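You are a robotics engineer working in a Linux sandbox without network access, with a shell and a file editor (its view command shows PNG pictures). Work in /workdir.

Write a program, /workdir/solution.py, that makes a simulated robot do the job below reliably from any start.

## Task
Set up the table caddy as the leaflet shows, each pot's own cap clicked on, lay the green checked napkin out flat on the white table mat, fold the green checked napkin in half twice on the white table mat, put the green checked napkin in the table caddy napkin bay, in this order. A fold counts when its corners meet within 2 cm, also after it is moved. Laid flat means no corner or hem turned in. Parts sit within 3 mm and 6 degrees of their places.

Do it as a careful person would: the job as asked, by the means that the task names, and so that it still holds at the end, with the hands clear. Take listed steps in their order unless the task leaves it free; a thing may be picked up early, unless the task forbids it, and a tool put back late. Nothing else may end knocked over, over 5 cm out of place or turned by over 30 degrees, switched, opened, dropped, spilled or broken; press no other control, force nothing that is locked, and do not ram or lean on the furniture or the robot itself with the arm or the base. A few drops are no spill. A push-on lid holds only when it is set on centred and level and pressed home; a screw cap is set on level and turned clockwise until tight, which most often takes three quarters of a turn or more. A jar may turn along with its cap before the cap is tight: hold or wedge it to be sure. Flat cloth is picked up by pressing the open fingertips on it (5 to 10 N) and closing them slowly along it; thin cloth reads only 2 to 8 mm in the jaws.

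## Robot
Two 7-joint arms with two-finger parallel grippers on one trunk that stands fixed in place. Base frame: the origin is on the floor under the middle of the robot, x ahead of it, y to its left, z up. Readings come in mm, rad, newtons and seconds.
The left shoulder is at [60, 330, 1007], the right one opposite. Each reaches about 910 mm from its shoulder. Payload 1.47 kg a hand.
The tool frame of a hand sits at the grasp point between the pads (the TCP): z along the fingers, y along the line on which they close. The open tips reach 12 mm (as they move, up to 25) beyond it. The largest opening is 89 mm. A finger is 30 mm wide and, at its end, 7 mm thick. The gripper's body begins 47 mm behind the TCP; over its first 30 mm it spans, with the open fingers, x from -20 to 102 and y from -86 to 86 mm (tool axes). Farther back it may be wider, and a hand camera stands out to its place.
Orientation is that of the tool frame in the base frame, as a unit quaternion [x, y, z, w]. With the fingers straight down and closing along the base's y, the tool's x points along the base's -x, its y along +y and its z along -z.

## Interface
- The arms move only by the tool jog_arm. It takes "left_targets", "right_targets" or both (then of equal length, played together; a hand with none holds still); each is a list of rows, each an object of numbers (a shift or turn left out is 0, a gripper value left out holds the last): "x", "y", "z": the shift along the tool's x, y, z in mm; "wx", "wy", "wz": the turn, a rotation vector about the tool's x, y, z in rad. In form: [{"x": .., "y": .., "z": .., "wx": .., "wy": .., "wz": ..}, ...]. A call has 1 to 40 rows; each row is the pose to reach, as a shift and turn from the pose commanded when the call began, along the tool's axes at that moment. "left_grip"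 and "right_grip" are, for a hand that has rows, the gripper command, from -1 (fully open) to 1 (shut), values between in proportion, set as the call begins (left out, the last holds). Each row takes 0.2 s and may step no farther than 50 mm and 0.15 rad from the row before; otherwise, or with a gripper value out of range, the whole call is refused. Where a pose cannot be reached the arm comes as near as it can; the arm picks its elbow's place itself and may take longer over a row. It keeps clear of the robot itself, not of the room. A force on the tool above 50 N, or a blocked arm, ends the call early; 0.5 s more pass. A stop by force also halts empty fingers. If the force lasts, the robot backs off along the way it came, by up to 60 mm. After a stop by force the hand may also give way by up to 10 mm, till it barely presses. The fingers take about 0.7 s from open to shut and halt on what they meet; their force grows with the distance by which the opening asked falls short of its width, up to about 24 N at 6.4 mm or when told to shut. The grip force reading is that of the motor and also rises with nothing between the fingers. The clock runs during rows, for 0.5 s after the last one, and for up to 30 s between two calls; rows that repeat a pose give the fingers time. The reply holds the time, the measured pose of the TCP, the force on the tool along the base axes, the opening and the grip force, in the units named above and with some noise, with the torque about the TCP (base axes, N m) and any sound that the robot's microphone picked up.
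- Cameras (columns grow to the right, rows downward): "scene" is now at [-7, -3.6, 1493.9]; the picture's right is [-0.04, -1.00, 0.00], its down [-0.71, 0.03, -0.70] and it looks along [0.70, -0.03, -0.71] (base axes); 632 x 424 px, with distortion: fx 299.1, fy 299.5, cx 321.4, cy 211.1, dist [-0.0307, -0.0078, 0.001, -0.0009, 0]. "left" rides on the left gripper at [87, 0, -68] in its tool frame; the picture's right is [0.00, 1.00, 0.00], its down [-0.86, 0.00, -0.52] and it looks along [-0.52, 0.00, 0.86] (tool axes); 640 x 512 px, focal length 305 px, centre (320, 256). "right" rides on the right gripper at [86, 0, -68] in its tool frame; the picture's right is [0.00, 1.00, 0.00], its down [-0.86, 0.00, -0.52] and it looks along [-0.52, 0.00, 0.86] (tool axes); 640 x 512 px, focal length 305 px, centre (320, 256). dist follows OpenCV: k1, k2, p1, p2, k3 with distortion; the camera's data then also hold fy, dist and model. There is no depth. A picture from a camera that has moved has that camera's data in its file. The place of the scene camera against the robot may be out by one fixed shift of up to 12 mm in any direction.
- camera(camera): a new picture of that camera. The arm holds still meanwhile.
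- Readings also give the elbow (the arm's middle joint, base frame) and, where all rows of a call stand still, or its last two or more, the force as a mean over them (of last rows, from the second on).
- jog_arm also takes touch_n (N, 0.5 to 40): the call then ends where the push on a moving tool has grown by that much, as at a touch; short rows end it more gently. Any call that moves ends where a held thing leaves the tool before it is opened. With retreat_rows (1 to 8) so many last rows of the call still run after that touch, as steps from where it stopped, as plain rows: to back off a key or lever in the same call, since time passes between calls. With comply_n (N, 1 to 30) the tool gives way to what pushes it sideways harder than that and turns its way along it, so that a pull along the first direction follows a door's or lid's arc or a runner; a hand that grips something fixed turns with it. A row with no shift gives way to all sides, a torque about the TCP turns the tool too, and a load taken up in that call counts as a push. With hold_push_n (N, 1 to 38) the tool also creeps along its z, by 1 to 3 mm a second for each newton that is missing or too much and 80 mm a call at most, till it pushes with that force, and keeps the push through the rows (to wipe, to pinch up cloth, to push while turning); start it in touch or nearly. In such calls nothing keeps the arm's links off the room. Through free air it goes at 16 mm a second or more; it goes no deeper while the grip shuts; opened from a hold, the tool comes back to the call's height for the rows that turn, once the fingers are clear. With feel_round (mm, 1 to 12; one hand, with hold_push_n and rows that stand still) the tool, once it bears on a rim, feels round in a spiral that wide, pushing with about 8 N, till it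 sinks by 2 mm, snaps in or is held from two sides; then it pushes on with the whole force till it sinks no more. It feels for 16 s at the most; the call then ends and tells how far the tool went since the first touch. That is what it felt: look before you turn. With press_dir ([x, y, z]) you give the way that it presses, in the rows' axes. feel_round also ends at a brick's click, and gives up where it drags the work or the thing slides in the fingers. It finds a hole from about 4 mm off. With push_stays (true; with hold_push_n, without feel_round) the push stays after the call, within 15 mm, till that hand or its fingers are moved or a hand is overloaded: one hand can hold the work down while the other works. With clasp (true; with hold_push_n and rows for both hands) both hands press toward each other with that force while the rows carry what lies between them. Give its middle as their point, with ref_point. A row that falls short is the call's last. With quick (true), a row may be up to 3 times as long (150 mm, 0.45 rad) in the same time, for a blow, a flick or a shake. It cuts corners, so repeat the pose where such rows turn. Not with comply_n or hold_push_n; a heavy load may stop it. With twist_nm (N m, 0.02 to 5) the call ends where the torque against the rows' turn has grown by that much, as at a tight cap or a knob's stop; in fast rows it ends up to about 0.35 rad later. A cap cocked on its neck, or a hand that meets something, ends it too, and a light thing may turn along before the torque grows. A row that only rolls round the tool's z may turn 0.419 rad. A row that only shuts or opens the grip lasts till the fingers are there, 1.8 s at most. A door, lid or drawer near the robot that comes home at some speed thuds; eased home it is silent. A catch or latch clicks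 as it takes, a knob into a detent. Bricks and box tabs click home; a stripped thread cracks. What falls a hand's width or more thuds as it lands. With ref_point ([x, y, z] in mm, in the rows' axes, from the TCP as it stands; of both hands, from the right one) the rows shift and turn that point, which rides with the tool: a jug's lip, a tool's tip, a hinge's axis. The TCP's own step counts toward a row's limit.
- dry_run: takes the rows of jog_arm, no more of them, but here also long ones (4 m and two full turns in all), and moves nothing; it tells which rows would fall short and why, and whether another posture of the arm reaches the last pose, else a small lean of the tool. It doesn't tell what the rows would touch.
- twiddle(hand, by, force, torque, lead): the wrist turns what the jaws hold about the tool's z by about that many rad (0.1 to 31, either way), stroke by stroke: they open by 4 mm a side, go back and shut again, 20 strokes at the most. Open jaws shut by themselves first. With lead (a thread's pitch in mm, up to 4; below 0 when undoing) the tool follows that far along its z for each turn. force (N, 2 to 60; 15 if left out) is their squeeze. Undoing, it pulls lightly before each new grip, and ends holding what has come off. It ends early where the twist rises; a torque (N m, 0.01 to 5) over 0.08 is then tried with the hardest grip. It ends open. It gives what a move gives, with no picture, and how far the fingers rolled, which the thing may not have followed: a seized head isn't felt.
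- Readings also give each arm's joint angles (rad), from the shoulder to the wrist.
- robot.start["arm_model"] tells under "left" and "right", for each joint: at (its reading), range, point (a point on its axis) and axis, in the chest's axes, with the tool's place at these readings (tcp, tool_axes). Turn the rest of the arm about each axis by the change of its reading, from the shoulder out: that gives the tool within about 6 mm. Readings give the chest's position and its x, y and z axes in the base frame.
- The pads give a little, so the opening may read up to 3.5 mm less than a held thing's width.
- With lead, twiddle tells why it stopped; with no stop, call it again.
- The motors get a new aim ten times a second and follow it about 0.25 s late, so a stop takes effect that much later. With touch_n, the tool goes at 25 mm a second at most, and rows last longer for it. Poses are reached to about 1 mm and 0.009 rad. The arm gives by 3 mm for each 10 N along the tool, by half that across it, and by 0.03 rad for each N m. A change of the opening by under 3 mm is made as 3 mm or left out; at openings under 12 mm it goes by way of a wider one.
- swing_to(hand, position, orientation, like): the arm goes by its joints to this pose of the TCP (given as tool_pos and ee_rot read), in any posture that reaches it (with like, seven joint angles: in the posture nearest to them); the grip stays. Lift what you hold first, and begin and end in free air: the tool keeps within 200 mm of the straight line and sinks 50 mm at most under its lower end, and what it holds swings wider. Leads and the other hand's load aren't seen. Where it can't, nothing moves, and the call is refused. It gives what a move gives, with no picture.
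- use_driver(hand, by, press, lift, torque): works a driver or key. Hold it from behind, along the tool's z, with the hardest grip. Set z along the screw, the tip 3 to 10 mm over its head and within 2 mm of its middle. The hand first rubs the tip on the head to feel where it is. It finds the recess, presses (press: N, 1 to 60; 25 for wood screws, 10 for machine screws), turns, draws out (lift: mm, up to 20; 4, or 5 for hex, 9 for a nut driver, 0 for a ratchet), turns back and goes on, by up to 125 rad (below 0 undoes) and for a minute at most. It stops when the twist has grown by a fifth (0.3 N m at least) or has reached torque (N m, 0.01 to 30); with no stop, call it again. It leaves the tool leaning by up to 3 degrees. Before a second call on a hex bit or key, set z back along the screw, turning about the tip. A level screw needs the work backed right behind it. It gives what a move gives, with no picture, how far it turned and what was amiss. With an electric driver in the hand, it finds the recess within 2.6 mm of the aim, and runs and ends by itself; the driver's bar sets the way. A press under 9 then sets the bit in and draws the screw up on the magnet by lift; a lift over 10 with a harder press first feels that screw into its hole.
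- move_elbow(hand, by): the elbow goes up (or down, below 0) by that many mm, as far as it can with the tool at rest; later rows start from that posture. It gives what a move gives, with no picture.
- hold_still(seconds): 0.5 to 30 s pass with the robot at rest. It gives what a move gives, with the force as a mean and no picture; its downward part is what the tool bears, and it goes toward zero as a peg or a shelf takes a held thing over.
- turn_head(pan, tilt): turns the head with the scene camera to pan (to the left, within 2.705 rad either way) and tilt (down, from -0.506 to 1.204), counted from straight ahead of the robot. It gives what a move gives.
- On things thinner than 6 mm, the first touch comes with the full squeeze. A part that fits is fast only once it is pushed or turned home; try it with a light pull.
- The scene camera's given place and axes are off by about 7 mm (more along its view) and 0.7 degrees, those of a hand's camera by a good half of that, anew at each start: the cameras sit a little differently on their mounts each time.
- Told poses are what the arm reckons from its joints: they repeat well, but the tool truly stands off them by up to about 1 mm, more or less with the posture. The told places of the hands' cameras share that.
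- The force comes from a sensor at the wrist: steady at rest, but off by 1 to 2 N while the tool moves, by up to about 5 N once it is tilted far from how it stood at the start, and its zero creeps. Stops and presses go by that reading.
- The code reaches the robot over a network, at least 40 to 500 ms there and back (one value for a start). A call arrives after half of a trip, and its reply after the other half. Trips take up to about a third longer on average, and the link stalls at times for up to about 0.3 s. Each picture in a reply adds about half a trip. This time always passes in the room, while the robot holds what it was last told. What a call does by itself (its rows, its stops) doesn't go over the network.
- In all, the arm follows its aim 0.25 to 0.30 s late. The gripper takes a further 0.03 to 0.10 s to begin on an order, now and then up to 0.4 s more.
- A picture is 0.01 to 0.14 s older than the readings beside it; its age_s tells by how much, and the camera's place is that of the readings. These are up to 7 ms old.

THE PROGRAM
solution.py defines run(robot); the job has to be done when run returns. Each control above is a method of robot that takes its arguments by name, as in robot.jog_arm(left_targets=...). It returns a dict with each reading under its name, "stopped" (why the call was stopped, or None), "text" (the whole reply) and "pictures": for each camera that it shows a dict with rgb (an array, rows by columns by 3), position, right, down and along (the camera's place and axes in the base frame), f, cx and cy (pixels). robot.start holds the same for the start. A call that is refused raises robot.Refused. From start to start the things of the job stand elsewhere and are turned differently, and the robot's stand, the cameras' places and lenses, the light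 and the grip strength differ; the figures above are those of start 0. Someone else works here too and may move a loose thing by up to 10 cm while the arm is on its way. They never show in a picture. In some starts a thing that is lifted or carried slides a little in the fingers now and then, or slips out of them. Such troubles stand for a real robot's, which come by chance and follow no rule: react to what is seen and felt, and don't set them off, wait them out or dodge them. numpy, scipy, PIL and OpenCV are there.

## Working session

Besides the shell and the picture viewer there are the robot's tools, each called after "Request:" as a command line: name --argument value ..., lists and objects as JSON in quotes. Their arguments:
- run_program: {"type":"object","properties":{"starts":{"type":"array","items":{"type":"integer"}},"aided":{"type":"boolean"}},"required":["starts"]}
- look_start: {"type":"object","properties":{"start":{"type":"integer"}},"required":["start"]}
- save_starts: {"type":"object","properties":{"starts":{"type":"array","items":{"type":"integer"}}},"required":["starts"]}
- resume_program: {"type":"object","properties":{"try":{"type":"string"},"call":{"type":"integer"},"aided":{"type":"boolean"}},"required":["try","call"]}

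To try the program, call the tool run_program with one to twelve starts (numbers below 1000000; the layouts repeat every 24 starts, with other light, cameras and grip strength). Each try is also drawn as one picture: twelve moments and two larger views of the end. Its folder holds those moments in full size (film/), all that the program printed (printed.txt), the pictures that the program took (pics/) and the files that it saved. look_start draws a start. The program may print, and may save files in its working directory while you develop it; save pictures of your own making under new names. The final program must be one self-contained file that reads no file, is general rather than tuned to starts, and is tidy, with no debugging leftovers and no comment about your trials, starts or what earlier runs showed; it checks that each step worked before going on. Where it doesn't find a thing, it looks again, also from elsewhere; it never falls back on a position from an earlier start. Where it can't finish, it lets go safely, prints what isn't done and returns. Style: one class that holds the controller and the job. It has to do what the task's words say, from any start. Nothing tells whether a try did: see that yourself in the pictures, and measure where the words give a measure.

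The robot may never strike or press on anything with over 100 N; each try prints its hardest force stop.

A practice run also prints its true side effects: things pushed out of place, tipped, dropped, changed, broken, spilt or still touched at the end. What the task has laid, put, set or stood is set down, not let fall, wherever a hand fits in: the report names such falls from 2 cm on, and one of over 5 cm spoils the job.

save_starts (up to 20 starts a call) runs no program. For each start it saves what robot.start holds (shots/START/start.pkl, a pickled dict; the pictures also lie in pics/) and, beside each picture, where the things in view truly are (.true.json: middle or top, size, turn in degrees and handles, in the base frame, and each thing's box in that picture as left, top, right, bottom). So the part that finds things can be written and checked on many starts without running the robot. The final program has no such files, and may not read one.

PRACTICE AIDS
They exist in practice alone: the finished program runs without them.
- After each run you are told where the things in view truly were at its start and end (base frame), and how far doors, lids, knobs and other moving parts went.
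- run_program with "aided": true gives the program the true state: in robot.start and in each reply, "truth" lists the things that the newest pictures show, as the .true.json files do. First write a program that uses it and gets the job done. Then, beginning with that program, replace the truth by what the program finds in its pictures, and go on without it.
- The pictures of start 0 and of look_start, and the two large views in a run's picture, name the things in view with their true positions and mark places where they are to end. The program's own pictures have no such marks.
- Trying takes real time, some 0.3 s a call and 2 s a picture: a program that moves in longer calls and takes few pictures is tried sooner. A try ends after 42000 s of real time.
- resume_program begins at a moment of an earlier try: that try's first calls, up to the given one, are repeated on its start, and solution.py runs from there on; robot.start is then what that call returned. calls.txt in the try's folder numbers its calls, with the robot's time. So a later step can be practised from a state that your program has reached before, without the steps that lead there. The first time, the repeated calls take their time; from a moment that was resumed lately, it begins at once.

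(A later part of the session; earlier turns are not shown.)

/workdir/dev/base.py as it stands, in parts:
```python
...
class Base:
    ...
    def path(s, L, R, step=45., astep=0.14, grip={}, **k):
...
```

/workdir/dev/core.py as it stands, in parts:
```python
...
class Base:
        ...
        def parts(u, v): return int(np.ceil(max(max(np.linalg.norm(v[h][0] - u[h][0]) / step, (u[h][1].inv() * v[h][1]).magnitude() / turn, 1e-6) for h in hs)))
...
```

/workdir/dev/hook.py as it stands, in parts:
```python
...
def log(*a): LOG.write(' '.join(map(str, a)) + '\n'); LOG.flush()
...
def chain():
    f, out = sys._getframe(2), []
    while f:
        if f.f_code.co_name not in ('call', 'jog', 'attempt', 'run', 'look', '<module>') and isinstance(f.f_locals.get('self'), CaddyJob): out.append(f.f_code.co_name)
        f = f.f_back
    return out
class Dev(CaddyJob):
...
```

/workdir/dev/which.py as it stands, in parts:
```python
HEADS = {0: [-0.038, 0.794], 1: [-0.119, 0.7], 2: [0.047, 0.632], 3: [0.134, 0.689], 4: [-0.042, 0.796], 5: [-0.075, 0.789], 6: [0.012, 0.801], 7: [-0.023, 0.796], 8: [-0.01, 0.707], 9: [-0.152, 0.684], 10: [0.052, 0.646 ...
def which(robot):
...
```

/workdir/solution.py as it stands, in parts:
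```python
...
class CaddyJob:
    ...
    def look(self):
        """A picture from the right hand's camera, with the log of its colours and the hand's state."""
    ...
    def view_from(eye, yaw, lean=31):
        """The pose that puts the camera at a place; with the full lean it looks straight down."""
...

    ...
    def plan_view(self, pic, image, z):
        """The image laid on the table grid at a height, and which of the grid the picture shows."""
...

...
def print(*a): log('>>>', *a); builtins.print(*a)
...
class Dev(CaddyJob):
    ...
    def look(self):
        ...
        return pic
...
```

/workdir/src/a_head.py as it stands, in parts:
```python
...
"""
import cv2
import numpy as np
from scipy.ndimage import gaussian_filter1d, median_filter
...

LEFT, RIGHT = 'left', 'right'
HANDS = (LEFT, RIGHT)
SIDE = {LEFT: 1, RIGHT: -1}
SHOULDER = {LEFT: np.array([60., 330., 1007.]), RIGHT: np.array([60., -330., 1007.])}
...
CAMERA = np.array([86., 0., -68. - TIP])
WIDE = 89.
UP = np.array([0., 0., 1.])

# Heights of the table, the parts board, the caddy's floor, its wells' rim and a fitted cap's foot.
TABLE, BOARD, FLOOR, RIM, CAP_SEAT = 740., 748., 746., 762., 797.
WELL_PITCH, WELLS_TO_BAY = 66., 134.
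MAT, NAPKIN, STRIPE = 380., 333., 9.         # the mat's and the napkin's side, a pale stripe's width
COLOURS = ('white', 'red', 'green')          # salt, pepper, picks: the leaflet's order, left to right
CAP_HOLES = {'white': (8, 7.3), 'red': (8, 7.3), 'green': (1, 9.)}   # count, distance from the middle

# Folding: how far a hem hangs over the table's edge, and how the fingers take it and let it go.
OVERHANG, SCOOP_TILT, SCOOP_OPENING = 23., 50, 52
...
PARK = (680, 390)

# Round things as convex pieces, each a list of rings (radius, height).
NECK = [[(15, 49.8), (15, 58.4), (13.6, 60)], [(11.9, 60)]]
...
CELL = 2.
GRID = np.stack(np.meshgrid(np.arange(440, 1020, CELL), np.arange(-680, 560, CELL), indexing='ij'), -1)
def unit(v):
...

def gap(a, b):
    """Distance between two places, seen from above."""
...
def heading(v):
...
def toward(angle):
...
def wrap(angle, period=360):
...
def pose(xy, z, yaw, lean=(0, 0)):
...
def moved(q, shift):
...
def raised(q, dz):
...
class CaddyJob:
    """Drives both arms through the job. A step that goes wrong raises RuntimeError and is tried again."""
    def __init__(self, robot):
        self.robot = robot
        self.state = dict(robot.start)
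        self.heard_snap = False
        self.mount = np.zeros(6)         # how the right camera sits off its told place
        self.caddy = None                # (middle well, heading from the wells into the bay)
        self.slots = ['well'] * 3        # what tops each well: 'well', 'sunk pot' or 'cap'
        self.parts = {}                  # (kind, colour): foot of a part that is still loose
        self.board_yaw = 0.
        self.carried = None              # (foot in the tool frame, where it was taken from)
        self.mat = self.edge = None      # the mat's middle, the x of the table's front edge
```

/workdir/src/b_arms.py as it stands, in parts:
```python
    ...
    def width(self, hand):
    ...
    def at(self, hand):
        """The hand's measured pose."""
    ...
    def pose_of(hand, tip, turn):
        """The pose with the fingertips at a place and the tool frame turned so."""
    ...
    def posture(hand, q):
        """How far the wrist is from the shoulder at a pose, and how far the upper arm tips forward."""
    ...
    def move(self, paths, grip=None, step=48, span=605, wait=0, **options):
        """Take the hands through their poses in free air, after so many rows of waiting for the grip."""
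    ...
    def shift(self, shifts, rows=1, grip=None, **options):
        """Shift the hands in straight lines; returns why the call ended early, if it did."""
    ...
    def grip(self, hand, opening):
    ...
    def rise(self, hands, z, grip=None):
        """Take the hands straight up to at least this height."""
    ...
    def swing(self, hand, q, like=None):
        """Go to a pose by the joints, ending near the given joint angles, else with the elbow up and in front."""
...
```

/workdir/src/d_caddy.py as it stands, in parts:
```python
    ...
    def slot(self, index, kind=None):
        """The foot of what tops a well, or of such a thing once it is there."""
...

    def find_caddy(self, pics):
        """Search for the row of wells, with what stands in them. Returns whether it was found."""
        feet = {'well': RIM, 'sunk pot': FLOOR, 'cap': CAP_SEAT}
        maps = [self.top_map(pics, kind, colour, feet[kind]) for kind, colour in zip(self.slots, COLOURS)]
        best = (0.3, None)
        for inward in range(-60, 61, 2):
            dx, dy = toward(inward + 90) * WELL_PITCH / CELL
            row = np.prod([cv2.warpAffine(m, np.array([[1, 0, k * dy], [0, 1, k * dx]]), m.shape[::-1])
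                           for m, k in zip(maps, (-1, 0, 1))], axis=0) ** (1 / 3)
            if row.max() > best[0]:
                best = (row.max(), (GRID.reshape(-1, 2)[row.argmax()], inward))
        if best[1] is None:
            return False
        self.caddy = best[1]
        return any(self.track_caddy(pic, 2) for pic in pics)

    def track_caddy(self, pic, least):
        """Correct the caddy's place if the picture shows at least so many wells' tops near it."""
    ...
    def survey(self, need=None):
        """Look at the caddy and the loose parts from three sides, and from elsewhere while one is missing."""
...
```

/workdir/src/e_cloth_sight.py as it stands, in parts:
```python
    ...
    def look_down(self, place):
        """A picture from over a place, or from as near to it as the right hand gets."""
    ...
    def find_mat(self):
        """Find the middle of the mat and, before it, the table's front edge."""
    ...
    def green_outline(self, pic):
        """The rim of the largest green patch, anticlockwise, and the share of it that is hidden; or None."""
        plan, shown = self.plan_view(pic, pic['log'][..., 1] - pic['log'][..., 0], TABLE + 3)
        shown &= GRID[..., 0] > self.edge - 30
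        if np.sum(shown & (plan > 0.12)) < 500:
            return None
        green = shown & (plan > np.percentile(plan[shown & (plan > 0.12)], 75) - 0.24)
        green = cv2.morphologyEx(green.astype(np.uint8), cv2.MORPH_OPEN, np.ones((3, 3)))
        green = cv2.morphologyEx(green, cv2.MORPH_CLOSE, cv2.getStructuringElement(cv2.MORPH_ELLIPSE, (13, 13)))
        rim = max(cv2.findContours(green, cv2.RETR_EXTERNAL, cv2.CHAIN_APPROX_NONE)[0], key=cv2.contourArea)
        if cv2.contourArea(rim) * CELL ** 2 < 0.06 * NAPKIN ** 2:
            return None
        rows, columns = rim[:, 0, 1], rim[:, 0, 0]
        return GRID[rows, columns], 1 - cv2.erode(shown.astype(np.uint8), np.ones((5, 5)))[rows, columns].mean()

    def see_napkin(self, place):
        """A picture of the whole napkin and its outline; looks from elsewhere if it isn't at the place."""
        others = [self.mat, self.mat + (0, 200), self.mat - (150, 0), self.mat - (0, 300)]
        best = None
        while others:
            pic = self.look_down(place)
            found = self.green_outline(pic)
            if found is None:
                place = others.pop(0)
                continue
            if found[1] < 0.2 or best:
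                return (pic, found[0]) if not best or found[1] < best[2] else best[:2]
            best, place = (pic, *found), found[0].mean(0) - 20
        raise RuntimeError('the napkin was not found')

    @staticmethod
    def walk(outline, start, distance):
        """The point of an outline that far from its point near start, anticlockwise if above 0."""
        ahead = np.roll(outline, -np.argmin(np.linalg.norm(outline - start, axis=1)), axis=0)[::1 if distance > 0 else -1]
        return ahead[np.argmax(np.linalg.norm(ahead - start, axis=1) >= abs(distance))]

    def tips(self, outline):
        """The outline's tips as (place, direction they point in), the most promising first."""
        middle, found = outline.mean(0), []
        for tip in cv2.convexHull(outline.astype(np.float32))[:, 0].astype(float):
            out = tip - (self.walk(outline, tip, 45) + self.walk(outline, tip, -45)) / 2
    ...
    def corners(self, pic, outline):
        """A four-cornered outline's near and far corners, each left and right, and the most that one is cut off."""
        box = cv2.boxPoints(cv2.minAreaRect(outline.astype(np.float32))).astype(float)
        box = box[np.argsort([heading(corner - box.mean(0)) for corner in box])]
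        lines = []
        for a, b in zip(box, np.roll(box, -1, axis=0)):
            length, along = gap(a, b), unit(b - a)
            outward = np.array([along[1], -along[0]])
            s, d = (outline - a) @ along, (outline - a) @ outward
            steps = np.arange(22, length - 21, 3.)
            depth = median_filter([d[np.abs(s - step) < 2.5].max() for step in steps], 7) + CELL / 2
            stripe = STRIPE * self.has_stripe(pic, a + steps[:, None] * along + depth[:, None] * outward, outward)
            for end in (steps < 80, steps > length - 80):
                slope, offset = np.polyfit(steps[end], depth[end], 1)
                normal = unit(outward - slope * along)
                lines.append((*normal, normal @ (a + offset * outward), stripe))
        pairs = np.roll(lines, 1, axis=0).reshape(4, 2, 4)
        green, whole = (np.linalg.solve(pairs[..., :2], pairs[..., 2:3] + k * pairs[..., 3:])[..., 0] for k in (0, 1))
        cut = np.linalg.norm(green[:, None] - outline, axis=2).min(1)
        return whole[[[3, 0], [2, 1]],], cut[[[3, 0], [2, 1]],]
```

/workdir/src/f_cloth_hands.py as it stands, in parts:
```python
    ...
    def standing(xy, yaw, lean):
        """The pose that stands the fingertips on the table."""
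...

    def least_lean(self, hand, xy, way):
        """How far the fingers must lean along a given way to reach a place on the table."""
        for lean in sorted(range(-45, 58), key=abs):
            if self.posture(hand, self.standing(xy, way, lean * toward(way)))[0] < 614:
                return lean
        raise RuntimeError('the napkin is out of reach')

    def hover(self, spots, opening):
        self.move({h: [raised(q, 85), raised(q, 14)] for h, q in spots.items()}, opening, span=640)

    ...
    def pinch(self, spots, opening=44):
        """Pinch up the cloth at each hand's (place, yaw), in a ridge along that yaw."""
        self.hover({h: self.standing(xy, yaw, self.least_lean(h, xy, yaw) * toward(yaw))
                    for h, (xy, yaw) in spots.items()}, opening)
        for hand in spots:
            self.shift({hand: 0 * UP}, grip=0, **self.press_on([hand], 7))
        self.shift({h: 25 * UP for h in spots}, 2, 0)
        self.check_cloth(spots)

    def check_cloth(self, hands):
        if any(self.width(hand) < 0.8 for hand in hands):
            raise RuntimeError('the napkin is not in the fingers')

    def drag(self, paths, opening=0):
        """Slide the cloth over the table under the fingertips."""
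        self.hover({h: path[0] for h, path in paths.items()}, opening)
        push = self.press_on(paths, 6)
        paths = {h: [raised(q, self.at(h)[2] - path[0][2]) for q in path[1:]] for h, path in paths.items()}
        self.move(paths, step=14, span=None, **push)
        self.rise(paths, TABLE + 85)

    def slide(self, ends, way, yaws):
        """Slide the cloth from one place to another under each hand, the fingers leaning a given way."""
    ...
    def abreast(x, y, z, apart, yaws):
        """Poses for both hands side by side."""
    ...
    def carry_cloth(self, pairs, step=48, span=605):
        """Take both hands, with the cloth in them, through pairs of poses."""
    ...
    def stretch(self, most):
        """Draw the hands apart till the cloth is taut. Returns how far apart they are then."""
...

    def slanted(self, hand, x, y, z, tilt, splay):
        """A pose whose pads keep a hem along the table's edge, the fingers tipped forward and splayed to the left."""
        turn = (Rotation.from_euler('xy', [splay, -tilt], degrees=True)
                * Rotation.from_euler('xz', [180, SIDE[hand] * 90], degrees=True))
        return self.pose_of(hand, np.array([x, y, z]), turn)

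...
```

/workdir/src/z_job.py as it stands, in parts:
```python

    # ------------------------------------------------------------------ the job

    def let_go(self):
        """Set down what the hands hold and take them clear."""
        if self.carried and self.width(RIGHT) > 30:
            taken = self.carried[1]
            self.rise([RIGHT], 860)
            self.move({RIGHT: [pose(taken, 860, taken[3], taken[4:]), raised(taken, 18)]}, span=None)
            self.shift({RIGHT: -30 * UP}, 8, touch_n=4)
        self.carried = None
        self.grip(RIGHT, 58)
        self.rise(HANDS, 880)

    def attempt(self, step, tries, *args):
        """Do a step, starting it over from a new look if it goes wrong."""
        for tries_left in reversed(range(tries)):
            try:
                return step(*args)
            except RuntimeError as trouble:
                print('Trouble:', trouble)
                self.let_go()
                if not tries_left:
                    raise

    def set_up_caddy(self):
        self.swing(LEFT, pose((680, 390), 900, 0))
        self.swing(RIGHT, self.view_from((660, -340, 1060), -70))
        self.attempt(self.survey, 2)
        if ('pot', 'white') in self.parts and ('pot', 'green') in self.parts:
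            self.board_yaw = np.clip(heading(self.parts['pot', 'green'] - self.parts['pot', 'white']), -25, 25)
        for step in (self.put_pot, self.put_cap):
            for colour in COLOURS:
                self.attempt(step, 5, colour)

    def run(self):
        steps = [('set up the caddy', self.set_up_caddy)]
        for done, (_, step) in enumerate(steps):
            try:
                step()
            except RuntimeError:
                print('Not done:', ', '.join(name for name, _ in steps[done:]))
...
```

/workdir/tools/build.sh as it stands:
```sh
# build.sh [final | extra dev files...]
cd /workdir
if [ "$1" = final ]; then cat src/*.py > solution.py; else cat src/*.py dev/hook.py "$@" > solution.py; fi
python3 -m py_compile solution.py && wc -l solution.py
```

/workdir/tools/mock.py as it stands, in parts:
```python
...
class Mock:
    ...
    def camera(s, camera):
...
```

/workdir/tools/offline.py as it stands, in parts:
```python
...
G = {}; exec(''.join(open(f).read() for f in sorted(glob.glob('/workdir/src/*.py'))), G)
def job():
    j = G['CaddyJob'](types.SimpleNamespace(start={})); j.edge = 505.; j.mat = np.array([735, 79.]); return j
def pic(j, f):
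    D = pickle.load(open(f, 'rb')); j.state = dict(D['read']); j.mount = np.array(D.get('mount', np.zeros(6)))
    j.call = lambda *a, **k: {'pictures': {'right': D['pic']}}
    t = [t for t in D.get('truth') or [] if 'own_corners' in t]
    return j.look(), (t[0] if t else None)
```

```bash
cd /workdir && cp -r src /tmp/src_before27 && mkdir -p old && cp -r src old/src26 && python3 - <<'E'
import re
def sub(path, a, b, n=1):
    s=open(path).read(); assert s.count(a)>=1, (path,a); s=s.replace(a,b) if n==0 else s.replace(a,b,n); open(path,'w').write(s)
s=open('src/a_head.py').read()
i=s.index('# Folding:'); j=s.index('# Round things')
s=s[:i]+'''# Taking a hem by its faces: how far it hangs over the table's edge, and how the hands come at it.
OVERHANG, SCOOP_TILT, SCOOP_OPENING = 23., 50, 52
SPLAY = {LEFT: 0, RIGHT: 16}
SCOOP_POSTURE = {LEFT: [1.1, 0.6, -0.7, 2.6, 0.1, -0.7], RIGHT: [1.2, 0.6, -0.55, 2.5, 0., -0.7]}
TAB_FALL = 32.                   # how far beyond the fingertips such a hem comes to lie
BAY_SPLAY = 16

'''+s[j:]
s=s.replace("WIDE = 89.\n","WIDE = 89.\nPARK = {LEFT: (680, 390, 900), RIGHT: (600, -330, 960)}\n")
s=s.replace("WELL_PITCH, WELLS_TO_BAY = 66., 134.","WELL_PITCH, WELLS_TO_BAY, BAY = 66., 134., 200.")
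s=s.replace("a pale stripe's width\n","a pale stripe's width\nHALF = NAPKIN / 2\n")
s=s.replace("""the x of the table's front edge
""","""the x of the table's front edge
        self.napkin = None               # its corners as last seen: near and far, each left and right
        self.relays = 0                  # how often in a row it was laid again from its near corners
""")
open('src/a_head.py','w').write(s)

open('src/b_arms.py','a').write('''
    def park(self, hand):
        self.swing(hand, pose(PARK[hand], PARK[hand][2], 0))

    def withdraw(self, hand):
        """Open the hand and take it out of the way."""
        self.grip(hand, 58)
        self.rise([hand], 880)
        self.park(hand)
''')

sub('src/d_caddy.py','''    def find_caddy(self, pics):
        """Search for the row of wells, with what stands in them. Returns whether it was found."""''','''    def find_caddy(self, pics, least=2):
        """Search for the row of wells, with what stands in them. Returns whether so many tops were found."""''')
sub('src/d_caddy.py','''        self.caddy = best[1]
        return any(self.track_caddy(pic, 2) for pic in pics)
''','''        before, self.caddy = self.caddy, best[1]
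        if any(self.track_caddy(pic, least) for pic in pics):
            return True
        self.caddy = before
        return False
''')
sub('src/d_caddy.py','''    def find_caddy(self''','''    def bay(self):
        """The middle of the napkin bay."""
        return self.caddy[0] + WELLS_TO_BAY * toward(self.caddy[1])

    def find_caddy(self''')

s=open('src/e_cloth_sight.py').read()
s=s.replace("""        shown &= GRID[..., 0] > self.edge - 30
""","""        cap = self.slot(COLOURS.index('green'), 'cap') + 7 * UP
        behind = pic['eye'] + (cap - pic['eye']) * (TABLE - pic['eye'][2]) / (cap[2] - pic['eye'][2])
        for spot in np.linspace(cap, behind, 4):
            plan[np.linalg.norm(GRID - spot[:2], axis=2) < 26] = 0
        shown &= GRID[..., 0] > self.edge - 30
""")
i=s.index('    def see_napkin'); j=s.index('    @staticmethod\n    def walk')
s=s[:i]+'''    def see_napkin(self, place):
        """A picture of the whole napkin and its outline; looks from elsewhere if it isn't at the place."""
        others = [self.mat, self.mat + (0, 200), self.mat - (150, 0), self.bay()]
        best = None
        while True:
            pic = self.look_down(np.subtract(place, (20, 15)))
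            found = self.green_outline(pic)
            if found and (best is None or found[1] < best[2]):
                first, best = best is None, (pic, *found)
                if first and found[1] > 0.2:
                    place = found[0].mean(0)
                    continue
            if best:
                return best[:2]
            if not others:
                raise RuntimeError('the napkin was not found')
            place = others.pop(0)

    @staticmethod
    def inner_point(outline):
        """A point well inside an outline."""
        middles = (outline + np.roll(outline, len(outline) // 2, axis=0))[::4] / 2
        return max(middles, key=lambda point: cv2.pointPolygonTest(outline.astype(np.float32), tuple(point), True))

'''+s[j:]
s=s.replace("and the most that one is cut off.","and how far each is cut off.")
s+='''
    def inspect(self, place, width, length, slack=40, cut=40):
        """Find the corners of the napkin, which has to lie there as such a rectangle. Returns the picture and outline."""
        pic, outline = self.see_napkin(place)
        short, long = sorted(cv2.minAreaRect(outline.astype(np.float32))[1])
        if short > 0.7 * HALF and cv2.contourArea(outline.astype(np.float32)) > 0.7 * short * long:
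            self.napkin, cuts = self.corners(pic, outline)
            widths, lengths = (np.linalg.norm(np.diff(self.napkin, axis=axis), axis=2) for axis in (1, 0))
            if max(np.abs(widths - width).max(), np.abs(lengths - length).max()) < slack and cuts.max() < cut:
                return pic, outline
        raise RuntimeError('the napkin does not lie as it should')

    def check_fold(self, pic, outline, z, longest, cut):
        """Check by the folded napkin's whole rim, pale stripes included, that no layer stands out or is tucked in."""
        plan, shown = self.plan_view(pic, pic['log'][..., 1] - pic['log'][..., 0], z)
        green = cv2.fillPoly(np.zeros(plan.shape, np.uint8), [np.rint((outline - GRID[0, 0]) / CELL).astype(np.int32)[:, ::-1]], 1)
        beyond = cv2.distanceTransform(1 - green, cv2.DIST_L2, 3) * CELL
        ground, stripe = np.median(plan[shown & (beyond > 14) & (beyond < 22)]), np.percentile(plan[green > 0], 12)
        whole = green | ((plan > (ground + stripe) / 2) & (beyond < 16))
        whole = cv2.morphologyEx(cv2.morphologyEx(whole, cv2.MORPH_CLOSE, np.ones((5, 5))), cv2.MORPH_OPEN, np.ones((3, 3)))
        rim = max(cv2.findContours(whole, cv2.RETR_EXTERNAL, cv2.CHAIN_APPROX_NONE)[0], key=cv2.contourArea)[:, 0] * np.float32(CELL)
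        box = cv2.minAreaRect(rim)
        cuts = np.linalg.norm(cv2.boxPoints(box)[:, None] - rim, axis=2).min(1)
        if abs(min(box[1]) - HALF - 3) > 11 or max(box[1]) > longest or cuts.max() > cut:
            raise RuntimeError("the folded napkin's corners do not meet")
'''
open('src/e_cloth_sight.py','w').write(s)

s=open('src/f_cloth_hands.py').read()
i=s.index('    def least_lean'); j=s.index('    def hover')
s=s[:i]+'''    def leans(self, hand, xy, way):
        """The leans along a given way with which the fingers reach a place on the table, the least first."""
        return [lean for lean in sorted(range(-25, 58), key=abs)
                if self.posture(hand, self.standing(xy, way, lean * toward(way)))[0] < 614]

    def least_lean(self, hand, xy, way):
        leans = self.leans(hand, xy, way)
        if not leans or xy[0] < self.edge + 5:
            raise RuntimeError('the napkin is out of reach')
        return leans[0]

'''+s[j:]
s=s.replace('''        self.hover({h: self.standing(xy, yaw, self.least_lean(h, xy, yaw) * toward(yaw))
                    for h, (xy, yaw) in spots.items()}, opening)
''','''        poses = {}
        for hand, (xy, yaw) in spots.items():
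            outward = heading(xy - SHOULDER[hand][:2])
            yaw = outward + np.clip(wrap(yaw - outward), -150, 150)
            poses[hand] = self.standing(xy, yaw, self.least_lean(hand, xy, yaw) * toward(yaw))
        self.hover(poses, opening)
''')
s=s.replace('''    def check_cloth(self, hands):
        if any(self.width(hand) < 0.8 for hand in hands):
''','''    def holds_cloth(self, hand):
        return 0.8 <= self.width(hand) < 22

    def check_cloth(self, hands):
        if not all(self.holds_cloth(hand) for hand in hands):
''')
s=s.replace('''    def drag(self, paths, opening=0):''','''    def drag(self, paths):''').replace("path in paths.items()}, opening)","path in paths.items()}, 0)")
i=s.index('    def slanted')
s=s[:i]+'''    def slanted(self, hand, place, tilt, splay, yaw, turn=0):
        """A pose whose pads keep a hem level and along y, the fingers tipped forward and splayed left; then turned."""
        return self.pose_of(hand, np.array(place, float), Rotation.from_euler('xyz', [splay, -tilt, turn], degrees=True)
                            * Rotation.from_euler('xz', [180, yaw], degrees=True))

    def scoop(self, places):
        """Take the hem that hangs over the table's edge by its faces, with each hand at its (y, splay, yaw)."""
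        lower_tip = np.array([(-35, 30), (-35, -32), (-15, -28), (-5, -16), (-4, 4)]) + (self.edge, TABLE)
        paths = {}
        for hand, (y, splay, yaw) in sorted(places.items(), reverse=True):
            tips = lower_tip + SCOOP_OPENING / 2 * toward(SCOOP_TILT) + (4 - splay / 4) * toward(SCOOP_TILT - 90)
            paths[hand] = [self.slanted(hand, (x, y, z), SCOOP_TILT, splay, yaw) for x, z in tips]
            self.swing(hand, raised(paths[hand][0], 70), SCOOP_POSTURE[hand] + [0.6 + SIDE[hand] * np.radians(yaw)])
        self.move({h: path[:1] for h, path in paths.items()}, SCOOP_OPENING, span=None)
        self.move({h: path[1:] for h, path in paths.items()}, step=12, span=None)
        self.shift({h: 0 * UP for h in places}, grip=0)
        self.check_cloth(places)

    def heap_on_mat(self, hand):
        """Lower the cloth that hangs from one hand onto the mat and let go of it."""
        x, y = self.mat - (60, 0)
        self.move({hand: [pose(self.at(hand), 1150, self.at(hand)[3]), pose((x, y), 1150, 60), pose((x, y + 90), 785, 60)]})
        self.withdraw(hand)
'''
open('src/f_cloth_hands.py','w').write(s)

open('src/g_napkin.py','w').write('''
    # ------------------------------------------------------------------ laying the napkin flat

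    def lane(self):
        """The y of the flat napkin's middle: as near the mat's as the caddy leaves room for."""
        middle, inward = self.caddy
        side = max((middle + depth * toward(inward) + 107 * toward(inward + 90))[1] for depth in (-40, 242))
        return max(self.mat[1] + 5, side + HALF + 12)

    def take_tip(self, tips, outline):
        """Lift the napkin with the left hand by the first tip that it reaches, else by an inner point."""
        inner = self.inner_point(outline)
        spots = [(tip - 20 * toward(way), way - 30) for tip, way in tips] + [(inner, heading(inner - SHOULDER[LEFT][:2]))]
        self.park(RIGHT)
        for xy, yaw in spots:
            if xy[0] > self.edge + 20 and 0 < xy[1] < 430 and self.leans(LEFT, xy, yaw):
                self.pinch({LEFT: (xy, yaw)})
                return self.move({LEFT: [pose(xy - 45 * toward(yaw + 30), 900, self.at(LEFT)[3])]})
        raise RuntimeError('the napkin is out of reach')

    def trail(self):
        """Trail the napkin from the left hand over the mat, like a kite. Returns its outline and its tail."""
        x, y = self.mat - (75, 0)
        self.move({LEFT: [pose((x, y + dy), z, yaw) for dy, z, yaw in
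                          ((-150, 1180, 65), (-120, 1140, 65), (20, 1080, 65), (295, 770, 60))]})
        self.check_cloth([LEFT])
        _, outline = self.see_napkin(self.mat + (-55, 35))
        return outline, outline[np.linalg.norm(outline - self.at(LEFT)[:2], axis=1).argmax()]

    def open_out(self, outline, tail):
        """Hold the kite's far hem too and lay the napkin down away from the robot, which bares a second corner."""
        along = unit(self.walk(outline, tail, 90) - self.walk(outline, tail, 20))
        inward = toward(heading(along) + 90)
        straight = 90
        while straight < 200 and abs((self.walk(outline, tail, straight + 10) - self.walk(outline, tail, 50)) @ inward) < 12:
            straight += 10
        self.pinch({RIGHT: (self.walk(outline, tail, max(80, straight - 35)) + 15 * inward, heading(along))}, 50)
        y, yaws = self.mat[1] + 60, (30, 10)
        self.carry_cloth([[moved(self.at(h), (-15, 0, 120)) for h in HANDS], self.abreast(610, y, 1050, 290, yaws)])
        apart = self.stretch(420) - 8
        self.carry_cloth([self.abreast(self.edge + dx, y + dy, z, apart, yaws) for dx, dy, z in
                          ((-25, 0, 1010), (-25, 0, 950), (95, 0, 890), (285, 10, 790), (345, 10, 760))], 38)
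        self.move({RIGHT: [moved(self.at(RIGHT), (-25, -10, 60))]}, 60, wait=1)

    def take_second_corner(self):
        _, outline = self.see_napkin(self.mat + (-25, 15))
        corner = outline[outline[:, 0].argmin()]
        if abs(gap(corner, self.at(LEFT)) - 300) > 80:
            raise RuntimeError('no second corner is bare')
        hem = heading(self.walk(outline, corner, -110) - self.walk(outline, corner, -20))
        self.pinch({RIGHT: (corner + 12 * toward(hem) + 23 * toward(hem - 90), hem)})
        self.hold_up({LEFT: (-60, -20, 150), RIGHT: (20, -60, 150)})

    def hold_up(self, lifts):
        """Lift the napkin by two corners and check by the hem between them that they are neighbours."""
        self.carry_cloth([[moved(self.at(h), lifts[h]) for h in HANDS], self.abreast(700, self.lane() + 25, 1085, 260, (90, 90))])
        if not 270 < self.stretch(350) < 340:
            raise RuntimeError('the napkin is not held by two neighbouring corners')

    def take_two_corners(self, outline):
        """Work a crumpled or folded napkin into both hands. The tail of a kite is always a corner."""
        tips, misses = self.tips(outline), 0
        for _ in range(7):
            if not self.holds_cloth(LEFT):
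                self.take_tip(tips, outline)
            outline, tail = self.trail()
            if gap(tail, self.at(LEFT)) < NAPKIN - 8 or misses == 2:
                self.withdraw(LEFT)
                tips, misses = sorted(self.tips(outline), key=lambda tip: gap(tip[0], tail)), 0
                continue
            try:
                self.open_out(outline, tail)
                return self.take_second_corner()
            except RuntimeError as trouble:
                if not self.holds_cloth(LEFT):
                    raise
                print('Trouble:', trouble)
                misses += 1
                self.withdraw(RIGHT)
                self.move({LEFT: [pose(self.mat + (-75, 150), 1120, 65)]})
        raise RuntimeError('the napkin would not open')

    def take_near_corners(self):
        """Lift a napkin that lies open, but not flat, by its near corners."""
        self.inspect((self.mat[0], self.lane()), NAPKIN, NAPKIN, 60, 60)
        near, far = self.napkin
        across = unit(near[0] - near[1])
        self.pinch({h: (near[i] + 30 * unit(far[i] - near[i]) - 20 * SIDE[h] * across, heading(across))
                    for i, h in enumerate(HANDS)})
        self.hold_up({h: (40, 0, 150) for h in HANDS})

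    def lay_toward_robot(self):
        """Lay the napkin down from two held corners and let these hang off the table's edge, where they straighten."""
        apart = gap(self.at(LEFT), self.at(RIGHT)) - 5

        def poses(*way):
            return [self.abreast(self.edge + dx, self.lane() + 25, z, apart, (90, 90)) for dx, z in way]

        self.carry_cloth(poses((375, 1070), (372, 1052)), 25)
        self.carry_cloth(poses((255, 1000), (20, 775), (-10, 756)), 35)
        self.move(dict(zip(HANDS, zip(*poses((-38, 765), (-33, 830), (92, 900))))), 36, 30, wait=1)
        self.park(LEFT)

    def pull_onto_mat(self):
        self.inspect((self.edge + 150, self.lane()), NAPKIN, NAPKIN, 70, 70)
        far = self.napkin[1]
        across = unit(far[0] - far[1])
        ahead = toward(heading(across) - 90)
        goal = np.array([self.mat[0] - MAT / 2 + NAPKIN - 15, self.lane()])
        half = gap(*far) / 2 - 24
        self.slide({h: (corner - 25 * (ahead + SIDE[h] * across), goal + (0, SIDE[h] * half))
                    for h, corner in zip(HANDS, far)}, 14, {h: 14 for h in HANDS})
        self.park(LEFT)

    def lay_flat(self):
        """Lift the napkin by two corners, from wherever it lies, and lay it out on the mat."""
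        if self.mat is None:
            self.find_mat()
        _, outline = self.see_napkin(self.mat + (0, 200))
        inner = self.inner_point(outline)
        if inner[1] < 0:
            self.pinch({RIGHT: (inner, heading(inner - SHOULDER[RIGHT][:2]))})
            self.heap_on_mat(RIGHT)
            _, outline = self.see_napkin(self.mat)
        if cv2.contourArea(outline.astype(np.float32)) > 0.8 * NAPKIN ** 2 and self.relays < 2:
            self.relays += 1
            self.take_near_corners()
        else:
            self.relays = 0
            self.take_two_corners(outline)
        self.lay_toward_robot()
        self.pull_onto_mat()
        self.inspect((self.mat[0], self.lane()), NAPKIN, NAPKIN, 18, 8.5)
        if np.abs(self.napkin - self.mat).max() > MAT / 2 + 20:
            raise RuntimeError('the napkin is not on the mat')

    # ------------------------------------------------------------------ folding it and putting it away

    def fold_once(self):
        """Lift the napkin by the middles of its sides, so that it hangs doubled, and lay it down so."""
        sides = self.napkin.mean(0)
        across = unit(sides[0] - sides[1])
        self.pinch({h: (side - 20 * SIDE[h] * across, heading(across)) for h, side in zip(HANDS, sides)})
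        apart = gap(self.at(LEFT), self.at(RIGHT))

        def poses(*way):
            return [[moved(q, (0, 0, 0, 0, lean)) for q in self.abreast(self.mat[0] + dx, self.lane() + 10, z, apart, (90, 90))]
                    for dx, z, lean in way]

        self.carry_cloth([[raised(self.at(h), 150) for h in HANDS]]
                         + poses((65, 915, 0), (55, 880, 0), (-55, 790, 30), (-145, 750, 30)), 28, 625)
        self.move(dict(zip(HANDS, zip(*poses((-180, 775, 30), (-185, 830, 30), (-115, 900, 0))))), 30, 25, wait=1)
        self.park(LEFT)

    def turn_strip(self, y):
        """Slide the once folded napkin round till its right end points at the robot."""
        left, right = self.napkin.mean(0)
        start, goal = (left + right) / 2, np.array([self.edge + HALF + 25, y])
        half, way = gap(left, right) / 2 - 32, heading(left - right)
        paths = {LEFT: [], RIGHT: []}
        for share in np.linspace(0, 1, 10):
            middle = start + (goal - start) * (min(share * 4, 1), share) + (0, 35 * np.sin(np.pi * share))
            yaw = way * (1 - share)
            for hand, lean in ((LEFT, min(77 * share, 35)), (RIGHT, 30 + 10 * share)):
                paths[hand].append(self.standing(middle + SIDE[hand] * half * toward(yaw), yaw, lean * toward(yaw)))
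        self.drag(paths)
        self.move({h: [raised(q, 85) for q in path[-3::-3]] for h, path in paths.items()}, span=None)
        self.park(LEFT)

    def hang_over_edge(self, y):
        """Slide the strip till its near end hangs a little over the table's edge, square to it."""
        near, far = self.napkin
        across = unit(near[0] - near[1])
        half = gap(*near) / 2 - 22
        self.slide({h: (near[i] + 42 * unit(far[i] - near[i]) - 22 * SIDE[h] * across,
                        (self.edge - OVERHANG + 42, y + SIDE[h] * half)) for i, h in enumerate(HANDS)},
                   0, {h: SIDE[h] * 90 for h in HANDS})
        self.park(LEFT)

    def fold_again(self):
        """Carry the strip's near corners, which hang over the table's edge, onto the far ones."""
        near, far = self.napkin
        styles = {h: (SPLAY[h], SIDE[h] * 90) for h in HANDS}
        self.scoop({h: (near[i][1] - 17 * SIDE[h], *styles[h]) for i, h in enumerate(HANDS)})
        ends = {h: np.array([far[i][0] - TAB_FALL, self.at(h)[1] + far[1][1] - near[1][1], TABLE + 20]) for i, h in enumerate(HANDS)}
        tilt = next((t for t in range(10, SCOOP_TILT) if all(
            self.posture(h, self.slanted(h, ends[h] + (12, 0, 0), t, *styles[h]))[0] < 622 for h in HANDS)), SCOOP_TILT)
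        paths = {h: [self.slanted(h, ends[h] + (self.at(h)[:3] - ends[h]) * (1 - share, 1 - share, 0) + height * UP,
                                  SCOOP_TILT + (tilt - SCOOP_TILT) * min(share / 0.6, 1), *styles[h])
                     for share, height in ((0.12, 40), (0.36, 110), (0.54, 112), (0.88, 36), (1, 0))] for h in HANDS}
        self.move(paths, step=22, span=None)
        self.check_cloth(HANDS)
        self.move({h: [moved(paths[h][-1], shift) for shift in ((8, 0, 10), (12, 0, 45), (-30, 0, 110))] for h in HANDS},
                  24, 20, None, wait=2)
        self.park(LEFT)

    def fold_twice(self):
        y = self.lane() - 35
        self.fold_once()
        self.check_fold(*self.inspect((self.mat[0] - 70, self.lane()), NAPKIN, HALF), TABLE + 5, NAPKIN + 8, 18)
        self.turn_strip(y)
        self.inspect((self.edge + 190, y), HALF, NAPKIN)
        self.hang_over_edge(y)
        self.inspect((self.edge + 150, y), HALF, NAPKIN)
        self.fold_again()
        self.check_fold(*self.inspect((self.edge + 200, y), HALF, HALF), TABLE + 5, HALF + 7, 15)

    def over_bay(self, offset, z, tilt):
        """The right hand's pose that far left of the bay's middle, with the crease that it holds along the bay's side."""
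        inward = self.caddy[1]
        return self.slanted(RIGHT, np.r_[self.bay() + offset * toward(inward + 90), z], -tilt, BAY_SPLAY, 90, inward - 90)

    def put_in_bay(self):
        """Take the folded napkin by its crease at the table's edge and trail it over the caddy's side into the bay."""
        near = self.napkin[0]
        grasp, y = near.mean(0) + 42 * toward(heading(near[0] - near[1]) - 90), self.lane() - 35
        self.slide({RIGHT: (grasp, (self.edge - OVERHANG + 42, y))}, 0, {RIGHT: -90})
        self.inspect((self.edge + 80, y), HALF, HALF)
        self.scoop({RIGHT: (self.napkin[..., 1].mean(), BAY_SPLAY, 90)})
        tips = self.at(RIGHT)[:3]
        self.move({RIGHT: [self.slanted(RIGHT, tips + (dx, 0, dz), tilt, BAY_SPLAY, 90)
                           for dx, dz, tilt in ((45, 68, 25), (110, 163, 0))]}, step=25, span=635)
        for offset in (170, 260, 30, -150):
            self.move({RIGHT: [self.over_bay(offset, 990, 0)]}, step=25, span=635)
            pic = self.look()
            if self.track_caddy(pic, 2) or self.find_caddy([pic], 3):
                break
        else:
            raise RuntimeError('the caddy was not found')
        self.move({RIGHT: [self.over_bay(*way) for way in ((240, 975, 20), (270, 925, 25), (250, 895, 25), (170, 860, 25),
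                                                           (90, 815, 28), (20, 790, 28), (-56, 768, 28))]}, step=25, span=635)
        self.check_cloth([RIGHT])
        self.move({RIGHT: [self.over_bay(-68, 795, 28), self.over_bay(-72, 880, 28)]}, 30, 25, 635, wait=2)
        pic, outline = self.inspect(self.bay(), HALF, HALF)
        self.check_fold(pic, outline, FLOOR + 6, HALF + 13, 13)
        if not (self.track_caddy(pic, 2) or self.find_caddy([pic], 3)):
            self.survey()
        sides = np.array([toward(self.caddy[1]), toward(self.caddy[1] + 90)])
        if np.abs((outline - self.bay()) @ sides.T).max() > BAY / 2 + 4:
            raise RuntimeError('the napkin is not inside its bay')
''')

open('src/z_job.py','w').write('''
    # ------------------------------------------------------------------ the job

    def let_go(self):
        """Set down what the hands hold and take them clear."""
        if self.carried and self.width(RIGHT) > 30:
            taken = self.carried[1]
            self.rise([RIGHT], 860)
            self.move({RIGHT: [pose(taken, 860, taken[3], taken[4:]), raised(taken, 18)]}, span=None)
            self.shift({RIGHT: -30 * UP}, 8, touch_n=4)
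        self.carried = None
        for hand, other in (HANDS, HANDS[::-1]):
            if self.holds_cloth(hand) and self.at(hand)[2] > TABLE + 70:
                self.withdraw(other)
                self.heap_on_mat(hand)
        self.shift({h: 0 * UP for h in HANDS}, grip=58)
        self.rise(HANDS, 880)
        self.park(LEFT)

    def attempt(self, step, tries, *args):
        """Do a step, starting it over from a new look if it goes wrong."""
        for tries_left in reversed(range(tries)):
            try:
                return step(*args)
            except RuntimeError as trouble:
                print('Trouble:', trouble)
                self.let_go()
                if not tries_left:
                    raise

    def set_up_caddy(self):
        self.park(LEFT)
        self.swing(RIGHT, self.view_from((660, -340, 1060), -70))
        self.attempt(self.survey, 2)
        if ('pot', 'white') in self.parts and ('pot', 'green') in self.parts:
            self.board_yaw = np.clip(heading(self.parts['pot', 'green'] - self.parts['pot', 'white']), -25, 25)
        for step in (self.put_pot, self.put_cap):
            for colour in COLOURS:
                self.attempt(step, 5, colour)
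        self.park(RIGHT)

    def do_napkin(self):
        """Spread, fold and put away the napkin; whatever goes wrong, it is spread anew."""
        self.done = 1
        for step in (self.lay_flat, self.fold_twice, self.put_in_bay):
            step()
            self.done += 1

    def run(self):
        try:
            self.set_up_caddy()
            self.attempt(self.do_napkin, 8)
        except RuntimeError:
            print('Not done:', ', '.join(STEPS[self.done:]))
        else:
            print('Done.')


def run(robot):
    CaddyJob(robot).run()
''')
sub('src/a_head.py',"        self.heard_snap = False\n","        self.done = 0                    # how many of the job's steps are done\n        self.heard_snap = False\n")
sub('src/a_head.py',"LEFT, RIGHT = 'left', 'right'\n","STEPS = ('set up the caddy', 'lay the napkin flat', 'fold it twice', 'put it in its bay')\n\nLEFT, RIGHT = 'left', 'right'\n")
E
bash tools/build.sh final; python3 -m pyflakes solution.py 2>&1 | head
```

```text
1227 solution.py
python3.13: No module named pyflakes
```

```bash
cd /workdir && python3 - <<'E'
s=open('src/z_job.py').read()
i=s.index('    def attempt'); j=s.index('    def set_up_caddy')
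s=s[:i]+'''    def attempt(self, step, tries, *args):
        """Do a step; if it goes wrong, let go and start it over from a new look."""
        for tried in range(tries):
            try:
                if tried:
                    self.let_go()
                return step(*args)
            except RuntimeError as trouble:
                print('Trouble:', trouble)
        raise RuntimeError('giving up')

'''+s[j:]
s=s.replace('''            print('Not done:', ', '.join(STEPS[self.done:]))
''','''            print('Not done:', ', '.join(STEPS[self.done:]))
            with suppress(RuntimeError):
                self.attempt(self.let_go, 2)
''')
open('src/z_job.py','w').write(s)
s=open('src/a_head.py').read()
s=s.replace('import cv2\n','from contextlib import suppress\n\nimport cv2\n')
open('src/a_head.py','w').write(s)
s=open('dev/hook.py').read()
s=s.replace("def run(robot):",'''    def inspect(self, place, width, length, slack=40, cut=40):
        who = chain()[0]; x = place[0] - self.edge
        self.tag = {'pull_onto_mat': 'laid', 'lay_flat': 'flat', 'take_near_corners': 'relay', 'put_in_bay': 'edge' if place[1] > -50 else 'end'}.get(who) or ('fold1' if width > length else 'fold2' if width == length else 'turned' if x > 170 else 'edge2')
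        try: return super().inspect(place, width, length, slack, cut)
        finally: log('   CORNERS', None if self.napkin is None else self.napkin.round().astype(int).tolist())
    def trail(self):
        self.tag = 'kite'; o, t = super().trail(); log('   KITE', round(gap(t, self.at(LEFT)))); return o, t
    def take_second_corner(self): self.tag = 'mid'; super().take_second_corner()
    def stretch(self, most): r = super().stretch(most); log('   STRETCH', most, round(r)); return r
    def shot(self, name):
        r = self.robot.camera(camera='scene'); self.n += 1
        pickle.dump({'pic': r['pictures']['scene'], 'truth': r.get('truth')}, open(f'p{self.n:02d}_{name}.pkl', 'wb'))
        t = [t for t in r.get('truth') or [] if 'own_corners' in t]
        if t: log('   napkin', name, t[0]['own_corners'], t[0]['lies_open'], t[0]['top_z'])
def run(robot):''')
open('dev/hook.py','w').write(s)
s=open('tools/offline.py').read()
s=s.replace("j.mat = np.array([735, 79.]); return j","j.mat = np.array([735, 79.]); j.caddy = (np.array([600., -230]), 0.); return j")
s=s.replace("    t = [t for t in D.get('truth')","    for b in D.get('truth') or []:\n        if b['name'] == 'table caddy napkin bay': j.caddy = (np.array(b['top'][:2]) - 134 * G['toward'](b['yaw'] + 90), b['yaw'] + 90)\n    t = [t for t in D.get('truth')")
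open('tools/offline.py','w').write(s)
open('dev/c5.py','w').write('''# whole job, then the napkin once more out of the bay
def main(job):
    k = which(job.robot); G = globals(); G['BAY_SPLAY'] = (16, 24)[k % 2]
    log('   VAR', k, BAY_SPLAY)
    if type(job.robot).__name__ == 'Mock':
        job.park(LEFT); job.swing(RIGHT, job.view_from((660, -340, 1060), -70)); job.survey(); job.park(RIGHT)
        job.stretch = lambda most: (Dev.stretch(job, most), 300)[1]
    else:
        job.set_up_caddy()
    for rounds in (4, 3):
        log('   ROUND')
        try: job.attempt(job.do_napkin, rounds); log('   DONE')
        except RuntimeError: job.let_go()
''')
E
bash tools/build.sh dev/which.py dev/c5.py && R=runs/026_start6 && ls $R | grep pkl | tr '\n' ' ' && python3 tools/mock.py 6 $(ls $R/p*.pkl | grep -v _S) 
```

```text
1311 solution.py
p01_survey.pkl p02_survey.pkl p03_survey.pkl p04_look_down.pkl p05_look_down.pkl p06_kite.pkl p07_mid.pkl p08_laid.pkl p09_flat.pkl p10_fold1.pkl p11_turned.pkl p12_edge2.pkl p13_Sscoop.pkl p14_Sfold_again.pkl p15_fold2.pkl p16_edge.pkl p17_Sscoop.pkl p18_put_in_bay.pkl p19_Sput_in_bay.pkl p20_end.pkl CRASH pth == CV_32F || depth == CV_32S) in function 'convexHull'


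ok 59 calls 103.8 s /tmp/tmp696lx2s2 warn []
```

```bash
cd /workdir && python3 - <<'E'
s=open('src/e_cloth_sight.py').read()
s=s.replace("key=cv2.contourArea)[:, 0] * np.float32(CELL)\n","key=cv2.contourArea)\n        rim = rim[:, 0].astype(np.float32) * CELL\n")
open('src/e_cloth_sight.py','w').write(s)
E
bash tools/build.sh dev/which.py dev/c5.py && R=runs/026_start6 && python3 tools/mock.py 6 $(ls $R/p*.pkl | grep -v _S) $R/p20* $R/p20* $R/p0[5-9]* $R/p1[012568]* $R/p20* | tee /tmp/o.txt; D=$(grep -o '/tmp/tmp[a-z0-9_]*' /tmp/o.txt); grep -v "napkin \|look p" $D/log.txt | sed -n '/fold_again/,$p' | head -60 | cut -c1-130
```

```text
1312 solution.py
ok 195 calls 375.0 s /tmp/tmpxko598zx warn []
#94 t=150 move<fold_again l[787,113,760,90,21,0] w=2.0 Fz=0.0 e=178 r[787,-13,760,-87,20,16] w=2.0 Fz=0.0 e=-250
#95 t=153 move<fold_again l[757,113,870,90,21,0] w=24.0 Fz=0.0 e=181 r[757,-13,870,-87,20,16] w=24.0 Fz=0.0 e=-263
#96 t=155 swing<park l[680,390,900,0,0,0] w=24.0 Fz=0.0 e=349
#97 t=159 move<look_down r[668,18,1007,45,22,22] w=89.0 Fz=0.0 e=-329
   CORNERS [[[664, 141], [664, -31]], [[830, 140], [822, -30]]]
#99 t=163 move<hover r[706,55,757,-90,17,0] w=2.0 Fz=0.0 e=-187
#100 t=164 shift<press_on r[706,55,745,-90,17,0] w=2.0 Fz=0.0 e=-187
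#101 t=165 shift<press_on r[706,55,745,-90,17,0] w=2.0 Fz=0.0 e=-186
#102 t=168 move<drag r[525,52,745,-90,17,0] w=2.0 Fz=0.0 e=-197
#103 t=169 shift<rise r[525,52,825,-90,17,0] w=2.0 Fz=0.0 e=-223
#104 t=173 move<look_down r[548,18,1007,45,4,9] w=89.0 Fz=0.0 e=-287
   CORNERS [[[484, 138], [487, -33]], [[653, 137], [649, -30]]]
#106 t=175 swing<scoop r[488,53,860,97,49,18] w=89.0 Fz=0.0 e=-153
#107 t=176 move<scoop r[488,53,790,97,49,18] w=52.0 Fz=0.0 e=-113
#108 t=178 move<scoop r[519,53,764,97,49,18] w=52.0 Fz=0.0 e=-99
#109 t=179 shift<scoop r[519,53,764,97,49,18] w=2.0 Fz=0.0 e=-99
#110 t=182 move<put_in_bay r[629,53,927,90,0,16] w=2.0 Fz=0.0 e=-224
#111 t=184 move<put_in_bay r[701,-45,990,8,16,2] w=2.0 Fz=0.0 e=-213
#113 t=189 move<put_in_bay r[735,-267,768,4,13,29] w=2.0 Fz=0.0 e=-333
#114 t=191 move<put_in_bay r[737,-283,880,4,13,29] w=30.0 Fz=0.0 e=-337
#115 t=193 move<look_down r[681,-245,1007,45,15,21] w=89.0 Fz=0.0 e=-322
   CORNERS [[[629, -139], [654, -307]], [[798, -121], [820, -290]]]
   DONE
   ROUND
#117 t=195 move<look_down r[681,111,1007,45,22,22] w=89.0 Fz=0.0 e=-211
#119 t=196 move<look_down r[681,46,1007,45,22,22] w=89.0 Fz=0.0 e=-242
#121 t=197 move<look_down r[681,111,1007,45,22,22] w=89.0 Fz=0.0 e=-211
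#123 t=199 swing<park r[600,-330,960,0,-3,0] w=89.0 Fz=0.0 e=-330
#124 t=201 move<hover l[817,311,759,-10,16,-3] w=44.0 Fz=0.0 e=333
#125 t=201 shift<press_on l[817,311,747,-10,16,-3] w=44.0 Fz=0.0 e=333
#126 t=202 shift<press_on l[817,311,747,-10,16,-3] w=44.0 Fz=0.0 e=333
#127 t=203 shift<pinch l[817,311,747,-10,16,-3] w=2.0 Fz=0.0 e=333
#128 t=204 shift<pinch l[817,311,772,-10,16,-3] w=2.0 Fz=0.0 e=333
#129 t=205 move<take_tip l[775,295,900,-10,11,-1] w=2.0 Fz=0.0 e=322
#130 t=211 move<trail l[661,375,770,60,0,0] w=2.0 Fz=0.0 e=326
#131 t=213 move<look_down r[642,81,1007,45,22,22] w=89.0 Fz=0.0 e=-259
   KITE 403
#133 t=215 move<hover r[668,34,756,39,4,3] w=50.0 Fz=0.0 e=-205
#134 t=215 shift<press_on r[668,34,744,39,4,3] w=50.0 Fz=0.0 e=-205
#135 t=216 shift<press_on r[668,34,744,39,4,3] w=50.0 Fz=0.0 e=-204
#136 t=217 shift<pinch r[668,34,744,39,4,3] w=2.0 Fz=0.0 e=-204
#137 t=218 shift<pinch r[668,34,769,39,4,3] w=2.0 Fz=0.0 e=-206
#138 t=220 move<carry_cloth l[610,285,1050,30,-1,0] w=2.0 Fz=0.0 e=315 r[610,-5,1050,10,7,4] w=2.0 Fz=0.0 e=-246
#139 t=223 shift<stretch l[610,304,1050,30,-1,0] w=2.0 Fz=0.0 e=315 r[610,-25,1050,10,7,4] w=2.0 Fz=0.0 e=-246
   STRETCH 420 329
#140 t=228 move<carry_cloth l[851,296,760,30,26,-1] w=2.0 Fz=0.0 e=311 r[851,4,760,10,53,23] w=2.0 Fz=0.0 e=-215
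#141 t=229 move<open_out r[826,-6,820,10,53,23] w=60.0 Fz=0.0 e=-219
#142 t=230 move<look_down r[672,61,1007,45,22,22] w=89.0 Fz=0.0 e=-281
#144 t=232 move<hover r[640,139,758,41,10,9] w=44.0 Fz=0.0 e=-186
#145 t=233 shift<press_on r[640,139,746,41,10,9] w=44.0 Fz=0.0 e=-186
#146 t=234 shift<press_on r[640,139,746,41,10,9] w=44.0 Fz=0.0 e=-184
#147 t=235 shift<pinch r[640,139,746,41,10,9] w=2.0 Fz=0.0 e=-184
#148 t=236 shift<pinch r[640,139,771,41,10,9] w=2.0 Fz=0.0 e=-187
#149 t=239 move<carry_cloth l[700,243,1085,90,13,-2] w=2.0 Fz=0.0 e=291 r[700,-17,1085,90,22,11] w=2.0 Fz=0.0 e=-286
#150 t=241 shift<stretch l[700,257,1085,90,13,-2] w=2.0 Fz=0.0 e=291 r[700,-30,1085,90,22,11] w=2.0 Fz=0.0 e=-286
   STRETCH 350 287
#151 t=243 move<carry_cloth l[878,254,1052,90,45,-4] w=2.0 Fz=0.0 e=288 r[878,-28,1052,90,59,22] w=2.0 Fz=0.0 e=-279
#152 t=247 move<carry_cloth l[496,254,756,90,-4,1] w=2.0 Fz=0.0 e=287 r[496,-28,756,90,0,0] w=2.0 Fz=0.0 e=-287
#153 t=250 move<lay_toward_robot l[598,254,900,90,0,0] w=36.0 Fz=0.0 e=293 r[598,-28,900,90,0,0] w=36.0 Fz=0.0 e=-284
#154 t=252 swing<park l[680,390,900,0,0,0] w=36.0 Fz=0.0 e=349
```

```bash
cd /workdir && cat > dev/k3.py <<'E'
# cloth-free walk through the flipped transfer
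def main(job):
    k = which(job.robot); G = globals(); G['BAY_SPLAY'] = (16, 24)[k % 2]
    job.park(LEFT); job.swing(RIGHT, job.view_from((660, -340, 1060), -70)); job.survey(); job.park(RIGHT); job.find_mat()
    y = job.lane() - 35
    job.napkin = np.array([[[655, y + 83], [655, y - 83]], [[821, y + 83], [821, y - 83]]], float)
    job.check_cloth = lambda h: None
    job.slide = lambda *a: None
    def inspect(place, *a):
        job.look_down(np.subtract(place, (20, 15)))
        if place[1] < -50: raise RuntimeError('end')
    job.inspect = inspect
    try: job.put_in_bay()
    except RuntimeError as e: log('   END', e)
    job.heap_on_mat(RIGHT)
E
bash tools/build.sh dev/which.py dev/k3.py
```

```text
1314 solution.py
```

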